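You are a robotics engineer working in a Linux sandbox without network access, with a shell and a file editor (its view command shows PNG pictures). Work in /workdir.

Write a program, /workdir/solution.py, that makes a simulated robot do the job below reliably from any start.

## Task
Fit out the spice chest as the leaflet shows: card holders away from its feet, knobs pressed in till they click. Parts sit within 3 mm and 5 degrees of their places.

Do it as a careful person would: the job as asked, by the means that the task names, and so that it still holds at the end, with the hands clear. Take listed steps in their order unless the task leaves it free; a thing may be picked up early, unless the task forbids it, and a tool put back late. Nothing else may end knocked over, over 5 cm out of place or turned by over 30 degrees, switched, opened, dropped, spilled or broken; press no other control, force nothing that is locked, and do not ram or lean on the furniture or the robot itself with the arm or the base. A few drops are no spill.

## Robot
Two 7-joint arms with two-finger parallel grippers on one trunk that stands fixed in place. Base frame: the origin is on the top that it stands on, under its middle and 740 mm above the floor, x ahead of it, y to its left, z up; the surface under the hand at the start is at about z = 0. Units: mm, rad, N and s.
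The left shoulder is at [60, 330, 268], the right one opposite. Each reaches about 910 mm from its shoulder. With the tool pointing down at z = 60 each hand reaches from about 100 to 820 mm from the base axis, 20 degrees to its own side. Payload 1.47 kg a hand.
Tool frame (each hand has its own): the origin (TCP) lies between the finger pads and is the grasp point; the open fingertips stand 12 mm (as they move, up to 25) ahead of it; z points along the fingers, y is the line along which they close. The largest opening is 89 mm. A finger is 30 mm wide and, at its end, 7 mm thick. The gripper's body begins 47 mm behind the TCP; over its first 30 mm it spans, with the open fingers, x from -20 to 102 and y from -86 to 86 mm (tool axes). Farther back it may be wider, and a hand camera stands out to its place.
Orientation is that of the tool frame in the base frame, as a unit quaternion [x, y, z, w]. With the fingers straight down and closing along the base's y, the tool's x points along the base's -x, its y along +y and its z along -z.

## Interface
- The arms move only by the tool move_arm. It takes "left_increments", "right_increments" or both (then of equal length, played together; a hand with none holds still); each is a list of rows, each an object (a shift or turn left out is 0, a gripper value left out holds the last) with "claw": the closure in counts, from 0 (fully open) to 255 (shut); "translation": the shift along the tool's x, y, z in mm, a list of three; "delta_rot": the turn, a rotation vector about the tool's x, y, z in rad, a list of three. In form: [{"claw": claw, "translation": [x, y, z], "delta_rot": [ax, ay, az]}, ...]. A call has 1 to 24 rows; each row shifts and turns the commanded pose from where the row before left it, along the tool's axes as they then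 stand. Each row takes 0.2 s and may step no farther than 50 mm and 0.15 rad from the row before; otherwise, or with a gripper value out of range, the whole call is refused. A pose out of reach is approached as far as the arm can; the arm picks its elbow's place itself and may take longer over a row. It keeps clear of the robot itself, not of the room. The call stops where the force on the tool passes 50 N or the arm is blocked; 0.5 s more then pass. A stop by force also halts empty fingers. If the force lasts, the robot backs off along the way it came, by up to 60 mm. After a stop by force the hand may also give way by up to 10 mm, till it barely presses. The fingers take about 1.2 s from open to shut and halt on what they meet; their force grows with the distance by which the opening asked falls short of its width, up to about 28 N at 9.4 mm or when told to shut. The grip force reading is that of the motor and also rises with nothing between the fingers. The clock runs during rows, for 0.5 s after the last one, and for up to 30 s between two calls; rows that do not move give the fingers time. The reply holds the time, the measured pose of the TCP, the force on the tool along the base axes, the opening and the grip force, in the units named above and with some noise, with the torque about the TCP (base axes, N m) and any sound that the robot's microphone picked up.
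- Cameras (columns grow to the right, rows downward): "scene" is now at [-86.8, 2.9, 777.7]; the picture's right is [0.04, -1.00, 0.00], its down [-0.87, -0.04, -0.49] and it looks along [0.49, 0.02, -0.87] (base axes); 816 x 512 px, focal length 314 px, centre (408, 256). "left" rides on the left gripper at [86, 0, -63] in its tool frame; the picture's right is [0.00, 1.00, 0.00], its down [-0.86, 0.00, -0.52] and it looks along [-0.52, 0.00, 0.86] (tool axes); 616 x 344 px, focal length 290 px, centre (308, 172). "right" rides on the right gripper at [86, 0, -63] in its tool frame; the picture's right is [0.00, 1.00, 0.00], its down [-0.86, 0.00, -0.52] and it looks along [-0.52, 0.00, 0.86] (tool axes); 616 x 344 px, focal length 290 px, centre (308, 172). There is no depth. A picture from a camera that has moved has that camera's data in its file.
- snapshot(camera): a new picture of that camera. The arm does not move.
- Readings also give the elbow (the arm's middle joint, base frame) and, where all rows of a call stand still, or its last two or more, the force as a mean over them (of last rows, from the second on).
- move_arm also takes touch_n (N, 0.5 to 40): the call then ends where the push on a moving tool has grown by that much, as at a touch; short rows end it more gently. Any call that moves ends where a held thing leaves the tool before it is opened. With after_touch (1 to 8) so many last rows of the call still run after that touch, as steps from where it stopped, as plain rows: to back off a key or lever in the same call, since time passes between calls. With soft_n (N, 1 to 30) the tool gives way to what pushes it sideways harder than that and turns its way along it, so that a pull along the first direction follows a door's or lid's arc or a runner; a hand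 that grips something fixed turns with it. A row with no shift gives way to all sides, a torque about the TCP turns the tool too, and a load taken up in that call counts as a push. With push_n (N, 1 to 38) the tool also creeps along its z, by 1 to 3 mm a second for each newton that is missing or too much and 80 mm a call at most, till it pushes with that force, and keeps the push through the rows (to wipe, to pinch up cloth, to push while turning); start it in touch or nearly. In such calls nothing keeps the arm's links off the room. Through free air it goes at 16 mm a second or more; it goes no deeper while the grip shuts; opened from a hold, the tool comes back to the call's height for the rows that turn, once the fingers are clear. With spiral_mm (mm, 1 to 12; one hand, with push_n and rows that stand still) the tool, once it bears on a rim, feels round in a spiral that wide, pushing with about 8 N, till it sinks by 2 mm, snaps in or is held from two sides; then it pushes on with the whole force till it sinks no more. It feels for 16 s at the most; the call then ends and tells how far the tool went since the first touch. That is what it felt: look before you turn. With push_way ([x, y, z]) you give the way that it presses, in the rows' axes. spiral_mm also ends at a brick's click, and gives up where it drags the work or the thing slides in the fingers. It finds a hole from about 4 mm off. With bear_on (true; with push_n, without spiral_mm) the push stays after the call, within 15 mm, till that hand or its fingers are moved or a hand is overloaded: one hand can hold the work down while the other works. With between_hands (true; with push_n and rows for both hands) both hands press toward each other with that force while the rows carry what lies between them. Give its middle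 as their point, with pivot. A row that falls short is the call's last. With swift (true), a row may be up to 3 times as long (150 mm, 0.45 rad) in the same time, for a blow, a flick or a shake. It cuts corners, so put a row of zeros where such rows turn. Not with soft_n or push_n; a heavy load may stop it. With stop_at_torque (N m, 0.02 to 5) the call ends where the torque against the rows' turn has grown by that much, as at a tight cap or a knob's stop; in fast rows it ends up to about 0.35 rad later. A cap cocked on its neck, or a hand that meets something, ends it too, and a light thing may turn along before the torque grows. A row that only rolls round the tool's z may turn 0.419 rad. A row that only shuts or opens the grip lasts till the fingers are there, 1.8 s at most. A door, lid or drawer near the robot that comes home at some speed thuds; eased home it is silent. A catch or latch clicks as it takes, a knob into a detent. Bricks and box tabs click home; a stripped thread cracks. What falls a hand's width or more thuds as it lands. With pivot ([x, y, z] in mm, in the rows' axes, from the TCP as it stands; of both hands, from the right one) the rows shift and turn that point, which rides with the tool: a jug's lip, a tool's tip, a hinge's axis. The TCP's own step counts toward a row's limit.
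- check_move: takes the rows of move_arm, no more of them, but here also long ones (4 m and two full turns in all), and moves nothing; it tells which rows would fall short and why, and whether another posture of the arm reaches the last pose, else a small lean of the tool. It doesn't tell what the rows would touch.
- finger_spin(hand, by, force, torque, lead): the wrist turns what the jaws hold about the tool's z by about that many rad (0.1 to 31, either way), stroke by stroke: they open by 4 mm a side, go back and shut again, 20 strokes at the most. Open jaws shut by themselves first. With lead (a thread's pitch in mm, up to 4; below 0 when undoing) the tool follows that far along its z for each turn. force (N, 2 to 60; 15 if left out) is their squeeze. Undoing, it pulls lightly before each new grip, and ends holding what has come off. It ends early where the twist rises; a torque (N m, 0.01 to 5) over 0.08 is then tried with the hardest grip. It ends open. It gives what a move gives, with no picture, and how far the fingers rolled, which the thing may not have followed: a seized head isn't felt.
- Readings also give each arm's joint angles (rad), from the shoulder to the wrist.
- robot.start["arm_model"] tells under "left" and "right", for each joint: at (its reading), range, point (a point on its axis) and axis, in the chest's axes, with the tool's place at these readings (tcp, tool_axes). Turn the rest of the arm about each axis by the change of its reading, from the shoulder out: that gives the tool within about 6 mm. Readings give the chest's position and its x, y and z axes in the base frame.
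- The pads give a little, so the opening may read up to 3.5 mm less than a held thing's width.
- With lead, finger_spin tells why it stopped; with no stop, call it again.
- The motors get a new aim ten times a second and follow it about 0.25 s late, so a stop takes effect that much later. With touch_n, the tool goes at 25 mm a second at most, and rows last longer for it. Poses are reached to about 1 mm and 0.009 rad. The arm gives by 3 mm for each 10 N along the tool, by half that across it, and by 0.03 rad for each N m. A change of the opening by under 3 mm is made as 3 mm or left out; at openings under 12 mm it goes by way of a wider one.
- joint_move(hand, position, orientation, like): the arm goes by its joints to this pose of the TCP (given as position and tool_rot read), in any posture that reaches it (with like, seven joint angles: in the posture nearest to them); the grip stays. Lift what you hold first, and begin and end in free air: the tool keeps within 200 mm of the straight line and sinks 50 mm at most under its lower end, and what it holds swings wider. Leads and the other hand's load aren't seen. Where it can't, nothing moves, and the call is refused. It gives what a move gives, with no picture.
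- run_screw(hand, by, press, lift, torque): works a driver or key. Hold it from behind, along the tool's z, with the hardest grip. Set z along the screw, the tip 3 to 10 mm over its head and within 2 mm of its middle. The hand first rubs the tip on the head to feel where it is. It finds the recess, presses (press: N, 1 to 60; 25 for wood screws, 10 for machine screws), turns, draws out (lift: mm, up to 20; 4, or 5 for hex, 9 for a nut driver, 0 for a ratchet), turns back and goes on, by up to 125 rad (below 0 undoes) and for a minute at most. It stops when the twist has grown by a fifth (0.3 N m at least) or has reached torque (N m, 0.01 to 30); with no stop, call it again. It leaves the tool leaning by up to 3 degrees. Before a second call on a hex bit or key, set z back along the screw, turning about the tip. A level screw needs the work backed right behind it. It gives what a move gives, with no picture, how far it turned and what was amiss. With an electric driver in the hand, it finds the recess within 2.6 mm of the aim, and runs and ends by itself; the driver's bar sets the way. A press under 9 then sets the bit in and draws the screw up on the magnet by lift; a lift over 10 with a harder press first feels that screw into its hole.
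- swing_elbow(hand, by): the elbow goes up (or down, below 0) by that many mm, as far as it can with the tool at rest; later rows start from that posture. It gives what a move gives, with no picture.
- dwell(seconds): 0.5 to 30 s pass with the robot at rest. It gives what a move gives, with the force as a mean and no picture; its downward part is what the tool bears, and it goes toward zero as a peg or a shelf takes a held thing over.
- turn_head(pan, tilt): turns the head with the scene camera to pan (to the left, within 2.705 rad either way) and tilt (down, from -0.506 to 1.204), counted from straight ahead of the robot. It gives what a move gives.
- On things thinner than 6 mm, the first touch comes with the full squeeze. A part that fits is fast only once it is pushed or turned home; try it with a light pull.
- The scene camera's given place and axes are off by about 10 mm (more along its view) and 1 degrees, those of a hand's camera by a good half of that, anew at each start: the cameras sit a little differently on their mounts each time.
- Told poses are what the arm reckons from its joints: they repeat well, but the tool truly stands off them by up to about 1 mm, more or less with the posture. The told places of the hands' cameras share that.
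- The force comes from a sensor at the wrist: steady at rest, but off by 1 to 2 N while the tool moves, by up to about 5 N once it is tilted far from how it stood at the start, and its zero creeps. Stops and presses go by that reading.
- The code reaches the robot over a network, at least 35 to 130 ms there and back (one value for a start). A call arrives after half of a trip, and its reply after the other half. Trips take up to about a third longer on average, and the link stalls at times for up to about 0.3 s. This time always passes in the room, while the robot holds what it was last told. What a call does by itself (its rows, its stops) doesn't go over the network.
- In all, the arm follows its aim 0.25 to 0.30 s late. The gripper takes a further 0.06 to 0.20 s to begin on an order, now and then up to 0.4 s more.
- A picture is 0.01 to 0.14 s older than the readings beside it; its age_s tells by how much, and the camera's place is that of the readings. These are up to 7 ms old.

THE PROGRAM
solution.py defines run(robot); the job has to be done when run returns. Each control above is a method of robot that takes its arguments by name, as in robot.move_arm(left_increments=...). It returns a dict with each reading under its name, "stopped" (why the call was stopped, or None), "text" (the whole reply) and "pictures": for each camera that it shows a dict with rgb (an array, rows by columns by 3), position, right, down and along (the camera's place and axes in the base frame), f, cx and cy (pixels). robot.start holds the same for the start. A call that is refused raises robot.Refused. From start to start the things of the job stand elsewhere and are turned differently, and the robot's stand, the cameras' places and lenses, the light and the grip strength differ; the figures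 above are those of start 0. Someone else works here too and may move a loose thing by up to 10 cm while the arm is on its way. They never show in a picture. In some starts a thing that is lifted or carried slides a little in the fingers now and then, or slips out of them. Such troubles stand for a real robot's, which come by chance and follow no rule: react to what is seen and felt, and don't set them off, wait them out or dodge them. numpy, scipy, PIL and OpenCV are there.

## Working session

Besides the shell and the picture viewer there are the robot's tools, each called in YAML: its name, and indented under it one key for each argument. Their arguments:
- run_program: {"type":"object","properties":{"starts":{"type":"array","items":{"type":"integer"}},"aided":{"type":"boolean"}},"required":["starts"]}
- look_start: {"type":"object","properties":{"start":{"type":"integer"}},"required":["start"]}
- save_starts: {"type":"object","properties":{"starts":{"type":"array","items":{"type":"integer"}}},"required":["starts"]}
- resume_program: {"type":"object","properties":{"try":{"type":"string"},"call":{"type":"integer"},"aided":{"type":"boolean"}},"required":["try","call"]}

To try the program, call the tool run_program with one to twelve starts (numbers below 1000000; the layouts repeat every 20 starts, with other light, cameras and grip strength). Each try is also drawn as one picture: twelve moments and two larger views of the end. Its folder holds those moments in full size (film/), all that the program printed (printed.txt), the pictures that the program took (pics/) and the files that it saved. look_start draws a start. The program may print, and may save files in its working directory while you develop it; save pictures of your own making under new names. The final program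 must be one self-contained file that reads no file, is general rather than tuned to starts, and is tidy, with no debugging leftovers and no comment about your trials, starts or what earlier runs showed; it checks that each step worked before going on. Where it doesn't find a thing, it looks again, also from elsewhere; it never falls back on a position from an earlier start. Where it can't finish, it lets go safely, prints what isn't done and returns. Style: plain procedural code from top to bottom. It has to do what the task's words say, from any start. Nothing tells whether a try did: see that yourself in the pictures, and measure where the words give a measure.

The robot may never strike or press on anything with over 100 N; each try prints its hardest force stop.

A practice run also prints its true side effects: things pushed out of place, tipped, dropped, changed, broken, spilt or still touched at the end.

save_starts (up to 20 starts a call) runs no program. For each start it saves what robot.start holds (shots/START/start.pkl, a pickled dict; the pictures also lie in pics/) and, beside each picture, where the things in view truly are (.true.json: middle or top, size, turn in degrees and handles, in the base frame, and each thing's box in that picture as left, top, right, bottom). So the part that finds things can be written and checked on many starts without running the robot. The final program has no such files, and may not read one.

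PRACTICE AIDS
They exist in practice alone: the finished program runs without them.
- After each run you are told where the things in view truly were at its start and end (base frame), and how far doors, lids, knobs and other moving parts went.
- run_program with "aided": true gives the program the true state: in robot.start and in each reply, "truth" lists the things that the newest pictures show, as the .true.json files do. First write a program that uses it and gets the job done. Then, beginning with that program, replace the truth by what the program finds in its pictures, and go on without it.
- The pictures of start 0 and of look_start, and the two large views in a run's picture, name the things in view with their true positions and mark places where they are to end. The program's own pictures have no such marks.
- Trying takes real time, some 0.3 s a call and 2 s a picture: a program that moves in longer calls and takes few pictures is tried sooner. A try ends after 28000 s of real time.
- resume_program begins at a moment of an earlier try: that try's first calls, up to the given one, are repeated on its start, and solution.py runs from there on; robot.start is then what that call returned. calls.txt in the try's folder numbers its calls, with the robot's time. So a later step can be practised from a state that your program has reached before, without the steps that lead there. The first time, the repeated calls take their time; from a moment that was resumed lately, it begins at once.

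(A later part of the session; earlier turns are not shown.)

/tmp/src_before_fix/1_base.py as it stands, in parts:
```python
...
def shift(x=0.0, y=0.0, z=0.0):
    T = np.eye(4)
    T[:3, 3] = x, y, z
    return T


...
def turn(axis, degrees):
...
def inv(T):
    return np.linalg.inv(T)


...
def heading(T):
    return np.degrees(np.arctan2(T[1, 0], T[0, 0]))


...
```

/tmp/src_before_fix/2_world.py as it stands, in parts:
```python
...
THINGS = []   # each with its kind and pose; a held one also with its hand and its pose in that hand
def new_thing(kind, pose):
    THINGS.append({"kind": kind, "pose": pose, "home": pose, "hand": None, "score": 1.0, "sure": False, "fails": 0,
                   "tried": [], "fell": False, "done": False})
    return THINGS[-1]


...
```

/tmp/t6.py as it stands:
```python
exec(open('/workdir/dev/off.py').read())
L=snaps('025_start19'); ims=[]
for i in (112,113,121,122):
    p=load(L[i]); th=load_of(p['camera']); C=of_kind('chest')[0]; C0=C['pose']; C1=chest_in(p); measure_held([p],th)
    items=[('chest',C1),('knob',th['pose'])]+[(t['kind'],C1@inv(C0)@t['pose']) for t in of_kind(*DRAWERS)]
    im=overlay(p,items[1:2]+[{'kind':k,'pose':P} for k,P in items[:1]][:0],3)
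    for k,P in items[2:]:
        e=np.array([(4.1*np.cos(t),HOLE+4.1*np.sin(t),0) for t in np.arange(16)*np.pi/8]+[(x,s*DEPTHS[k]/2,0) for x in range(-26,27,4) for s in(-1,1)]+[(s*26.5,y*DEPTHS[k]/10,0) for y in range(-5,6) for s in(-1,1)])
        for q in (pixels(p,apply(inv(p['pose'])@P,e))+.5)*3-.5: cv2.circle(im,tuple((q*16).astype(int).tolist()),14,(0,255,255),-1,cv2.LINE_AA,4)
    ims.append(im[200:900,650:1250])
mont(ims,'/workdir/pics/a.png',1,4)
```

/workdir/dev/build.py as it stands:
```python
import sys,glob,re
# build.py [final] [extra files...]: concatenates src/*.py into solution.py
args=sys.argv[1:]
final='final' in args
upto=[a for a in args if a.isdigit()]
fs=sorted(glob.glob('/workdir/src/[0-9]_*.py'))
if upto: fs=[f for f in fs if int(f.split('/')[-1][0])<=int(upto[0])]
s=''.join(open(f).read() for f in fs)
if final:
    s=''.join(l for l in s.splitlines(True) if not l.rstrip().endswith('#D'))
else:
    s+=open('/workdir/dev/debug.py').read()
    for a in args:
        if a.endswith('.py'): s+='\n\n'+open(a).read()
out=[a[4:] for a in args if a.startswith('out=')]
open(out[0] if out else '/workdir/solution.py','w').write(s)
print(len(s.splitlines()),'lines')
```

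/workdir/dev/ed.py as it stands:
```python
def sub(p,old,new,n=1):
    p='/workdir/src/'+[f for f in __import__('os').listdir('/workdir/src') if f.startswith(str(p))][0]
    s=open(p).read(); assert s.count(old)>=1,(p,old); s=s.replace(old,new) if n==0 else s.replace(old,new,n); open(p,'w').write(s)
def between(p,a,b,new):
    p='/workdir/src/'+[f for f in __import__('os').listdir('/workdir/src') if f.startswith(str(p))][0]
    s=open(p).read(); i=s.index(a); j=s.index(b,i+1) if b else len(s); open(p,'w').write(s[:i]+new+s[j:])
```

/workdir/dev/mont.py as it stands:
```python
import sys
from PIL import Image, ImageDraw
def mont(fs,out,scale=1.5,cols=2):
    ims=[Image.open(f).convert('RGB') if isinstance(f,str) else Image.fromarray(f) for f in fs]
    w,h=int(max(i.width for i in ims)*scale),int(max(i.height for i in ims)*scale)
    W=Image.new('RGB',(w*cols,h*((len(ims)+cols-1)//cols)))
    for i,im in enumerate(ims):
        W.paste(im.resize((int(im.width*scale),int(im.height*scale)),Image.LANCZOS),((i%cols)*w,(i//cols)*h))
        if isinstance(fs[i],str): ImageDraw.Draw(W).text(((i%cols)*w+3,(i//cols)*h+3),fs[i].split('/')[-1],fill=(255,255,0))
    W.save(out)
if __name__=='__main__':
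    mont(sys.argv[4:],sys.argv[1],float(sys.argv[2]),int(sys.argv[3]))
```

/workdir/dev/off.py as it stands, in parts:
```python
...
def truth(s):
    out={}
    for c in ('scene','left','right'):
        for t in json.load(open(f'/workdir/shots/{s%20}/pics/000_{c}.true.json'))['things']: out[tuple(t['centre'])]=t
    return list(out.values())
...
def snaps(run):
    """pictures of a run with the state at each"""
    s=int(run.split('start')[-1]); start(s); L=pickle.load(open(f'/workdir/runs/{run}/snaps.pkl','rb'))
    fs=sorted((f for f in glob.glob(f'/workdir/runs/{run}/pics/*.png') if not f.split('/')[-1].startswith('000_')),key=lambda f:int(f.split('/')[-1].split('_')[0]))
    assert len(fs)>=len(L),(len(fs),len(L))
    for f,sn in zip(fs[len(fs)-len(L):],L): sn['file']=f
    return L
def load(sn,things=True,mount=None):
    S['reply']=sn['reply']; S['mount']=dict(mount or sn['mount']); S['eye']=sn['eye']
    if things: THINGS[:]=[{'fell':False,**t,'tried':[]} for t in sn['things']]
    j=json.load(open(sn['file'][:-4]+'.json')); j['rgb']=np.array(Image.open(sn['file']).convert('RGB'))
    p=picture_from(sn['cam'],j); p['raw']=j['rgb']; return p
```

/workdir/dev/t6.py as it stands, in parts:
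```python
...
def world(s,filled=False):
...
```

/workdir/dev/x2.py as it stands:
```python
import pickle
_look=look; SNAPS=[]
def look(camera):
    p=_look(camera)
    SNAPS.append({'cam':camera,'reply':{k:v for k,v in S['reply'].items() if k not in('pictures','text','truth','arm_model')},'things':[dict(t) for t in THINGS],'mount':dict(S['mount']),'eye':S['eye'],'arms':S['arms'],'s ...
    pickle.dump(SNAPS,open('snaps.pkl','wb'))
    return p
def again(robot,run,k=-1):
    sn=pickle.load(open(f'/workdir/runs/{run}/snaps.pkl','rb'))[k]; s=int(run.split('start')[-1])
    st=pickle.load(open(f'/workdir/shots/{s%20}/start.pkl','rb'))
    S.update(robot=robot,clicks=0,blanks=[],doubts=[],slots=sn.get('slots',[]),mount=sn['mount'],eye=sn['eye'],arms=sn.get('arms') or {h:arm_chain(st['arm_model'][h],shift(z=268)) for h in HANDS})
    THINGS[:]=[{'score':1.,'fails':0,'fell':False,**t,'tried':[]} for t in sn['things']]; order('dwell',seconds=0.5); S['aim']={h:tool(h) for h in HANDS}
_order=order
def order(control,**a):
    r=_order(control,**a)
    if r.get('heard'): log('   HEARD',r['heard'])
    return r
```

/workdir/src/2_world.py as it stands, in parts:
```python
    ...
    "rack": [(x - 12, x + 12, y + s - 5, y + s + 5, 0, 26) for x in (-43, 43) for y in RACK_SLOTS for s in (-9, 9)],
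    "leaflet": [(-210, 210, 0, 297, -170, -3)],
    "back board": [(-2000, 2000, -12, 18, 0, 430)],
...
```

```bash
cd /workdir && python3 - <<'EOF'
exec(open('/workdir/dev/ed.py').read())
sub(2,'"leaflet": [(-210, 210, 0, 297, -170, -3)],','"leaflet": [(-222, 222, 0, 310, -170, 0)],')
EOF
(python3 dev/dry.py 0 1 2 3 4 5 6 7 8 9 > /tmp/d1.txt &  python3 dev/dry.py 10 11 12 13 14 15 16 17 18 19 > /tmp/d2.txt; wait); cat /tmp/d1.txt /tmp/d2.txt | cut -c1-260; python3 dev/build.py dev/x2.py
```

```text
0 -135 25s 517 calls {'rt': 3, 2: 99, 3: 13, 4: 1} lL0 sL0 sL0 dL2 dR1 dR1 sL0 sL0 sR0 kR*5 kR1 kR*5 kR1 kL1 kR*8 kR1 kL1 kR*5 kR1 {'knob shown 0.22': 1, 'knob shown 0.00': 1}
1 -135 24s 496 calls {'rt': 3, 2: 97, 3: 13} lL0 sL0 sL0 dL1 dR0 dL0 sL0 sL0 sR0 kR*7 kR1 kL*6 kL1 kL1 kL1 kL1 kL*5 kR1 {'knob shown 0.00': 1, 'block shown 0.13': 1}
2 0 31s 603 calls {'rt': 3, 2: 120, 3: 12} lR1 sR1 sR1 dL0 dL0 dL*5 dL0 sL1 sR*5 sL0 sL*5 sL0 kL*5 kL1 kR1 kL*5 kL1 kR*5 kL1 kL*5 kL1 kL*8 kR1 {'knob shown 0.01': 1}
3 0 27s 530 calls {'rt': 3, 2: 106, 3: 10} lR1 sR1 sR1 dL0 dL*5 dL0 dL*6 dL0 sR0 sL1 sL1 kR1 kL*5 kL1 kL*9 kL1 kL1 kR*5 kR1 kR6 {'knob shown 0.00': 1, 'block shown 0.24': 1}
4 -135 21s 459 calls {'rt': 3, 2: 91, 3: 11} lL0 sL0 sL0 dL0 dR0 dL2 sL0 sL0 sR0 kL1 kL1 kR1 kL1 kL*7 kR1 kR1 {'knob shown 0.00': 3, 'knob shown 0.18': 1}
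5 -135 26s 525 calls {'rt': 4, 2: 93, 3: 21, 4: 1} lL0 sL0 sL0 dR3 dL1 dR0 sL1 sR*6 sL0 sR1 kR5 kR2 kR*5 kR1 kR*8 kL1 kL*8 kL1 kR2 {}
6 -90 29s 589 calls {'rt': 4, 2: 109, 3: 22} lL4 sL4 sL4 dL3 dR*6 dR0 dL*5 dR1 sL2 sR0 sR0 kR0 kL*10 kL1 kL*8 kL1 kR1 kL*5 kL1 kL1 {'knob shown 0.00': 3}
7 0 25s 508 calls {'rt': 3, 2: 102, 3: 11} lR1 sR1 sR1 dL0 dR0 dR*5 dL0 sL1 sL0 sR1 kR1 kL1 kL*5 kL1 kL*5 kL1 kL*8 kR1 kR1 {'block shown 0.22': 1}
8 -135 29s 558 calls {'rt': 4, 2: 104, 3: 17} lL0 sL0 sL0 dL3 dR0 dL*6 dR0 sL0 sL0 sR1 kL*5 kR1 kL*5 kR1 kR*5 kR1 kL1 kL*5 kR1 kL*5 kR1 {'block shown 0.29': 1, 'knob shown 0.00': 1, 'knob shown 0.03': 1}
9 -135 27s 550 calls {'rt': 6, 2: 105, 3: 14, 4: 3} lL0 sL0 sL0 dR1 dR0 dL*5 dR0 sR5 sL4 sL*5 sR0 kL1 kR*13 kR1 kR4 kR1 kL*7 kL1 kL*7 kL1 {'knob shown 0.00': 5}
10 0 28s 551 calls {'rt': 3, 2: 109, 3: 12} lR1 sR1 sR1 dL0 dR0 dR*5 dL0 sL*5 sR0 sL1 sL*5 sL0 kL2 kL*8 kL1 kR*8 kR1 kL*5 kL1 kL*7 kR1 {'unknown knob': 1}
11 0 31s 584 calls {'rt': 3, 3: 15, 2: 111} lR1 sR1 sR1 dL0 dL2 dR*5 dL0 sR0 sL*6 sL0 sL0 kL*7 kL1 kL*5 kL1 kL*7 kL1 kL*6 kL1 kL*5 kL1 kR1 {'knob shown 0.00': 1}
12 -135 27s 542 calls {'rt': 3, 2: 105, 3: 14} lL0 sL0 sL0 dL0 dL0 dL0 sL3 sR3 sL0 kL*8 kL1 kL*5 kL1 kR*5 kR1 kL*5 kL1 kL1 kR*5 kR1 {'knob shown 0.20': 3, 'knob shown 0.00': 1}
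13 -135 19s 446 calls {'rt': 3, 2: 87, 3: 14} lL0 sL0 sL0 dL0 dL0 dR1 sL3 sL0 sL1 kL1 kR2 kL1 kR1 kR1 kR1 {'knob shown 0.00': 1}
14 -135 25s 526 calls {'rt': 3, 2: 104, 3: 11} lL0 sL0 sL0 dL0 dR0 dL0 sL0 sR0 sL0 kR*5 kR1 kL5 kR*6 kR1 kR2 kL*5 kR1 kL*6 kL1 {'knob shown 0.19': 1}
Trying again: no way to handle the shallow drawer where it lies.
Trying again: no way to handle the shallow drawer where it lies.
Trying again: no way to handle the shallow drawer where it lies.
Trying again: no way to handle the shallow drawer where it lies.
Trying again: no way to handle the shallow drawer where it lies.
Trying again: no way to handle the shallow drawer where it lies.
Trying again: no way to handle the shallow drawer where it lies.
Trying again: no way to handle the shallow drawer where it lies.
Trying again: no way to handle the shallow drawer where it lies.
Trying again: no way to handle the shallow drawer where it lies.
Trying again: no way to handle the shallow drawer where it lies.
Trying again: no way to handle the shallow drawer where it lies.
Trying again: no way to handle the shallow drawer where it lies.
Trying again: no way to handle the shallow drawer where it lies.
Trying again: no way to handle the shallow drawer where it lies.
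15 -135 18s 335 calls {'rt': 2, 2: 91, 3: 4} lL0 sL0 sL0 dL0 dR0 dL*5 dR0 sL0 sL0 {'TROUBLE no way to handle the shallow drawer where it lies': 15, 'STOPPED no shallow drawer could be brought into its place': 1}
16 0 25s 529 calls {'rt': 3, 2: 101, 3: 14} lR1 sR1 sR1 dR0 dL*5 dL0 dR0 sL0 sL0 sL0 kL*5 kL1 kL1 kL*9 kL1 kR*5 kL1 kL*7 kR1 kL1 {'block shown 0.14': 1}
17 0 28s 551 calls {'rt': 3, 2: 109, 3: 12} lR1 sR1 sR1 dR0 dL0 dL*5 dL0 sL0 sL*7 sL0 sL0 kL*5 kL1 kL*5 kL1 kR*5 kR1 kL1 kL*5 kL1 kL2 {'knob shown 0.00': 2}
18 -135 25s 515 calls {'rt': 3, 2: 98, 3: 14} lL0 sL0 sL0 dL1 dL0 dL0 sL0 sL0 sL0 kL*5 kL1 kR1 kR1 kL*6 kL1 kR*6 kR1 kL*5 kL1 {}
19 -135 27s 560 calls {'rt': 3, 2: 113, 3: 10} lL0 sL0 sL0 dR*6 dL2 dL0 dR3 sL0 sL0 sL0 kR*5 kR1 kL*5 kR1 kL*5 kR1 kR*5 kR1 kR*5 kR1 kR4 {'knob shown 0.00': 5, 'knob shown 0.11': 1}
1971 lines
```

```bash
cd /workdir && cat dev/t6.py | head -50; python3 - <<'EOF'
exec(open('/workdir/dev/t6.py').read().split("if __name__")[0])
C=world(15)
for t in THINGS: print(t['kind'],(inv(C)@t['pose'])[:3,3],round(heading(inv(C)@t['pose'])),t['pose'][:3,3])
EOF
grep "PLAN shallow\|TROUBLE" runs/02[45]_start15/log.txt | cut -c1-200
```

```text
exec(open('/workdir/dev/off.py').read())
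def world(s,filled=False):
    st=start(s); tr=truth(s)
    ld=[t for t in tr if 'long' in t['name']][0]
    C=shift(*ld['centre'][:2])@turn('z',ld['yaw'])@shift(265,-107)
    new_thing('chest',C); new_thing('rack',C@shift(-265,42)); new_thing('block',C@shift(275.9,157.7)); 
    lf=[t for t in tr if 'leaflet' in t['name']]
    new_thing('leaflet',shift(*lf[0]['centre'][:2])@turn('z',lf[0]['yaw'])@shift(0,-80)@turn('x',62) if lf else C@shift(-39,210)@turn('x',62))
    new_thing('back board',C@shift(0,420)); new_thing('clutter',C@shift(580,332))
    if filled:
        for k in DRAWERS:
            for x in COLUMNS: new_thing(k,C@shift(x,ROWS[k],80))['done']=True
    else:
        new_thing('long divider',C@shift(-265,107,80)); new_thing('short divider',C@shift(-265,42,80)); new_thing('short divider',C@shift(-265,-23,80))
    for t in tr:
        if 'drawer' in t['name'] and not filled: new_thing(t['name'],shift(*t['centre'][:2],74)@turn('z',t['yaw']))
        if 'knob' in t['name']:
            new_thing('knob',shift(*t['centre'][:2],18) if t['tilt']==0 else lying(t['centre'],t['yaw']))['c']=t['centre']
    p=picture_from('scene',st['pictures']['scene']); p['colours'][...,1]=1; S['bench']=p
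    return C
def lying(c,yaw): return shift(*c[:2])@turn('z',yaw)@shift(7)@resting('knob',turn('y',76))
if __name__=='__main__':
  for s in map(int,sys.argv[1:]):
    C=world(s,True); t0=time.time(); G=grips_of('knob'); out=[]
    for th in of_kind('knob'):
        P=th['pose']; poses=[P] if P[2,2]>.9 else [lying(th['c'],y) for y in range(0,360,15)]
        c=np.min([grip_costs(h,th,poses,G).min(1) for h in HANDS],0)
        if not np.isfinite(c).all(): out.append('C(%d,%d) B(%d,%d) '%(*apply(inv(C),th['c'])[:2],*th['c'][:2])+''.join('.' if np.isfinite(x) else 'X' for x in c))
    print(s,round(heading(C)),len(of_kind('knob')),sum(t['pose'][2,2]>.9 for t in of_kind('knob')),*out,sep='  ',flush=True)
chest [0. 0. 0.] 0 [450.96 185.28   0.  ]
rack [-265.   42.    0.] 0 [668.04 342.96   0.  ]
block [275.9 157.7   0. ] 0 [ 367.38 -121.32    0.  ]
leaflet [-39. 210.   0.] 0 [627.03  64.36   0.  ]
back board [ -0. 420.   0.] 0 [ 747.94 -111.71    0.  ]
clutter [580. 332.   0.] 0 [ 275.59 -459.6     0.  ]
long divider [-265.  107.   80.] 0 [714. 297.  80.]
short divider [-265.   42.   80.] 0 [668.04 342.96  80.  ]
short divider [-265.  -23.   80.] 0 [622.08 388.92  80.  ]
deep drawer [167.75 -14.62  74.  ] -6 [322.  77.  74.]
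deep drawer [293.61  29.22  74.  ] 168 [264. -43.  74.]
deep drawer [ 188.96 -231.     74.  ] 39 [154. 215.  74.]
shallow drawer [190.38  58.92  74.  ] -4 [358.   9.  74.]
shallow drawer [195.33 277.41  74.  ] -155 [ 509. -149.   74.]
shallow drawer [401.8  225.09  74.  ] -10 [ 326. -258.   74.]
knob [121.06 102.9    6.85] 71 [438.11  26.92   6.85]
knob [446.5   33.1    6.85] 66 [ 158.64 -153.85    6.85]
knob [369.91  36.49   6.85] 163 [ 215.19 -102.09    6.85]
knob [414.27  82.09   6.85] 62 [ 216.07 -165.7     6.85]
knob [359.92 155.85   6.85] 48 [ 306.66 -179.42    6.85]
knob [136.79 147.21   6.85] 79 [458.32 -15.54   6.85]
runs/024_start15/log.txt: 127.0 TROUBLE no way to handle the long divider where it lies
runs/024_start15/log.txt: 128.3 TROUBLE no way to handle the short divider where it lies
runs/024_start15/log.txt: 273.1 TROUBLE the deep drawer slipped out of the fingers
runs/025_start15/log.txt: 207.3 TROUBLE the short divider slipped out of the fingers
runs/025_start15/log.txt: 501.1 PLAN shallow drawer left True 0.44 [ 327.   -257.99   74.  ] [0. 0. 1.] -> [519.14 202.14  80.  ] [-0. -0.  1.] lean 0 width 53.00
runs/025_start15/log.txt: 550.5 PLAN shallow drawer right True 0.44 [ 508.87 -149.29   74.  ] [0. 0. 1.] -> [476.75 159.68  80.  ] [-0. -0.  1.] lean 0 width 53.00
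runs/025_start15/log.txt: 612.7 PLAN shallow drawer left True 0.44 [357.61   9.14  74.  ] [ 0. -0.  1.] -> [434.37 117.21  80.  ] [-0. -0.  1.] lean 0 width 53.00
```

View /workdir/shots/15/pics/000_scene.png

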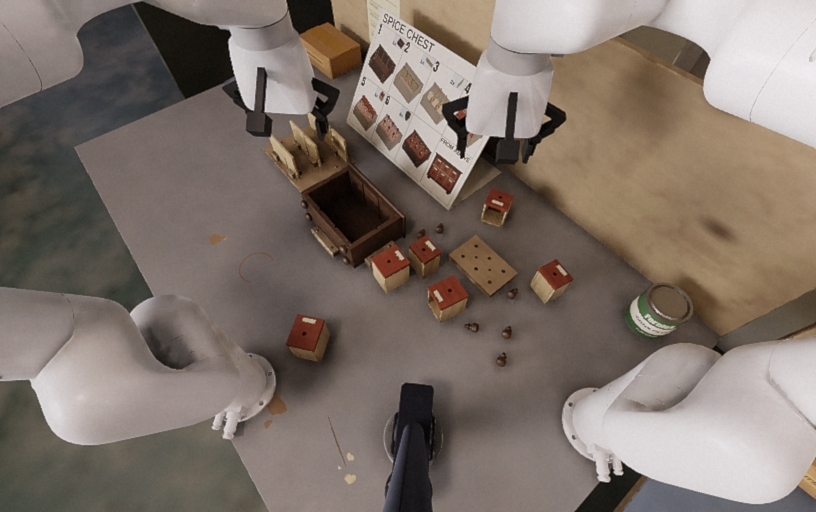

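```bash
cd /workdir && python3 - <<'EOF'
exec(open('/workdir/dev/off.py').read())
out={}
for d in sorted(glob.glob('/workdir/runs/0[1-9]*_*/snaps.pkl')):
    s=int(d.split('start')[-1].split('/')[0])
    try: th=pickle.load(open(d,'rb'))[-1]['things']
    except Exception as e: continue
    c=[t for t in th if t['kind']=='chest']; l=[t for t in th if t['kind']=='leaflet']
    if c and l: out[s%20]=inv(c[0]['pose'])@l[0]['pose']
for s in sorted(out): print(s,out[s][:2,3].round(),round(heading(out[s])),[ (t['centre'],t['yaw']) for t in truth(s) if 'leaf' in t['name']])
pickle.dump(out,open('/workdir/dev/leaf.pkl','wb'))
EOF
python3 - <<'EOF'
p='/workdir/dev/t6.py'; s=open(p).read()
i=s.index("    new_thing('leaflet'"); j=s.index('\n',i)
s=s[:i]+"    new_thing('leaflet',C@pickle.load(open('/workdir/dev/leaf.pkl','rb')).get(s%20,shift(-39,210)@turn('x',62)))"+s[j:]
open(p,'w').write(s)
EOF
(python3 dev/dry.py 0 1 2 3 4 5 6 7 8 9 > /tmp/d1.txt &  python3 dev/dry.py 10 11 12 13 14 15 16 17 18 19 > /tmp/d2.txt; wait); cat /tmp/d1.txt /tmp/d2.txt | uniq | sed "s/{'rt[^}]*}//; s/'[a-z]* shown [0-9.]*': [0-9]*,\? \?//g" | cut -c1-200
```

```text
0 [-86. 214.] -2 []
1 [-60. 218.] -1 []
2 [  0. 221.] 1 [([394.0, 341.0, 133.0], 2.0)]
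3 [-32. 208.] 1 [([352.0, 333.0, 133.0], -1.0)]
4 [-59. 210.] -3 []
5 [-57. 186.] -5 []
6 [-57. 222.] -1 [([537.0, 357.0, 133.0], -91.0)]
7 [-28. 207.] -2 [([360.0, 326.0, 133.0], -2.0)]
8 [-51. 222.] 0 []
9 [-66. 214.] -1 []
10 [-23. 198.] 0 [([361.0, 318.0, 133.0], 0.0)]
11 [-27. 214.] 2 [([366.0, 333.0, 133.0], 3.0)]
12 [-32. 210.] 1 []
13 [-87. 193.] 7 []
14 [-92. 224.] 4 []
15 [-106.  219.] 3 []
16 [-35. 215.] -3 [([363.0, 328.0, 133.0], -2.0)]
17 [  2. 219.] 8 [([373.0, 336.0, 133.0], 8.0)]
18 [-59. 217.] -3 []
19 [-139.  207.] 0 []
0 -135 26s 516 calls  lL0 sL0 sL0 dL2 dR1 dR1 sL0 sL0 sR0 kR*5 kR1 kR*5 kR1 kL1 kR*8 kR1 kL1 kR*5 kR1 {}
1 -135 26s 496 calls  lL0 sL0 sL0 dL1 dR0 dL0 sL0 sL0 sR0 kR*7 kR1 kL*6 kL1 kL1 kL1 kL1 kL*5 kR1 {}
2 0 41s 603 calls  lR1 sR1 sR1 dL0 dL0 dL*5 dL0 sL1 sR*5 sL0 sL*5 sL0 kL*5 kL1 kR1 kL*5 kL1 kR*5 kL1 kL*5 kL1 kL*8 kR1 {}
3 0 35s 531 calls  lR1 sR1 sR1 dL0 dL*5 dL0 dL*6 dL0 sR0 sL1 sL1 kR1 kL*5 kL1 kL*9 kL1 kL1 kR*5 kR1 kR6 {}
4 -135 26s 459 calls  lL0 sL0 sL0 dL0 dR0 dL2 sL0 sL0 sR0 kL1 kL1 kR1 kL1 kL*7 kR1 kR1 {}
5 -135 35s 548 calls  lL0 sL0 sL0 dR3 dL1 dR0 sL1 sR*6 sL0 sR1 kR5 kR2 kR*5 kR1 kR*8 kL1 kL*8 kL1 kR*6 kR1 {}
6 -90 35s 589 calls  lL4 sL4 sL4 dL3 dR*6 dR0 dL*5 dR1 sL2 sR0 sR0 kR0 kL*10 kL1 kL*8 kL1 kR1 kL*5 kL1 kL1 {}
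7 0 32s 526 calls  lR1 sR1 sR1 dL0 dR0 dR*5 dL0 sL*5 sR0 sL0 sR1 kR1 kL1 kL*5 kL1 kL*5 kL1 kL*8 kR1 kR1 {}
8 -135 37s 557 calls  lL0 sL0 sL0 dL3 dR0 dL*6 dR0 sL0 sL0 sR1 kL*5 kR1 kL*5 kR1 kR*5 kR1 kL1 kL*5 kR1 kL*5 kR1 {}
9 -135 36s 550 calls  lL0 sL0 sL0 dR1 dR0 dL*5 dR0 sR5 sL4 sL*5 sR0 kL1 kR*13 kR1 kR4 kR1 kL*7 kR1 kL*7 kL1 {}
10 0 28s 552 calls  lR1 sR1 sR1 dL0 dR0 dR*5 dL0 sL*8 sR0 sL1 sL*5 sL0 kL2 kL*8 kL1 kR*8 kR1 kL*5 kL1 kL*7 kR1 {'unknown knob': 1}
11 0 37s 584 calls  lR1 sR1 sR1 dL0 dL2 dR*5 dL0 sR0 sL*6 sL0 sL0 kL*7 kL1 kL*5 kL1 kL*7 kL1 kL*6 kL1 kL*5 kL1 kR1 {}
12 -135 33s 542 calls  lL0 sL0 sL0 dL0 dL0 dL0 sL3 sR3 sL0 kL*8 kL1 kL*5 kL1 kR*5 kR1 kL*5 kL1 kL1 kR*5 kR1 {}
13 -135 26s 442 calls  lL0 sL0 sL0 dL0 dL0 dR1 sL3 sL0 sL1 kL1 kR2 kL1 kR1 kR1 kR1 {}
14 -135 30s 504 calls  lL0 sL0 sL0 dL0 dR0 dL0 sL0 sR0 sL0 kR*5 kR1 kL5 kR*6 kR1 kR2 kL1 kL*6 kL1 {}
15 -135 27s 461 calls  lL0 sL0 sL0 dL0 dR0 dL*5 dR0 sL0 sR0 sL0 kR1 kL2 kL1 kR5 kR3 kR2 {}
16 0 30s 531 calls  lR1 sR1 sR1 dR0 dL*5 dL0 dR0 sL0 sL0 sL0 kL*5 kL1 kL1 kL*9 kL1 kR*5 kL1 kL*7 kR1 kL1 {}
17 0 34s 551 calls  lR1 sR1 sR1 dR0 dL0 dL*5 dL0 sL0 sL*7 sL0 sL0 kL*5 kL1 kL*5 kL1 kR*5 kR1 kL1 kL*5 kL1 kL2 {}
18 -135 29s 514 calls  lL0 sL0 sL0 dL1 dL0 dL0 sL0 sL0 sL0 kL*5 kL1 kR1 kR1 kL*6 kL1 kR*6 kR1 kL*5 kL1 {}
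19 -135 34s 544 calls  lL0 sL0 sL0 dR*5 dL1 dL0 dR3 sL0 sL0 sL0 kR*5 kR1 kL*5 kR1 kR4 kR*5 kR1 kR*5 kR1 kR4 {}
```

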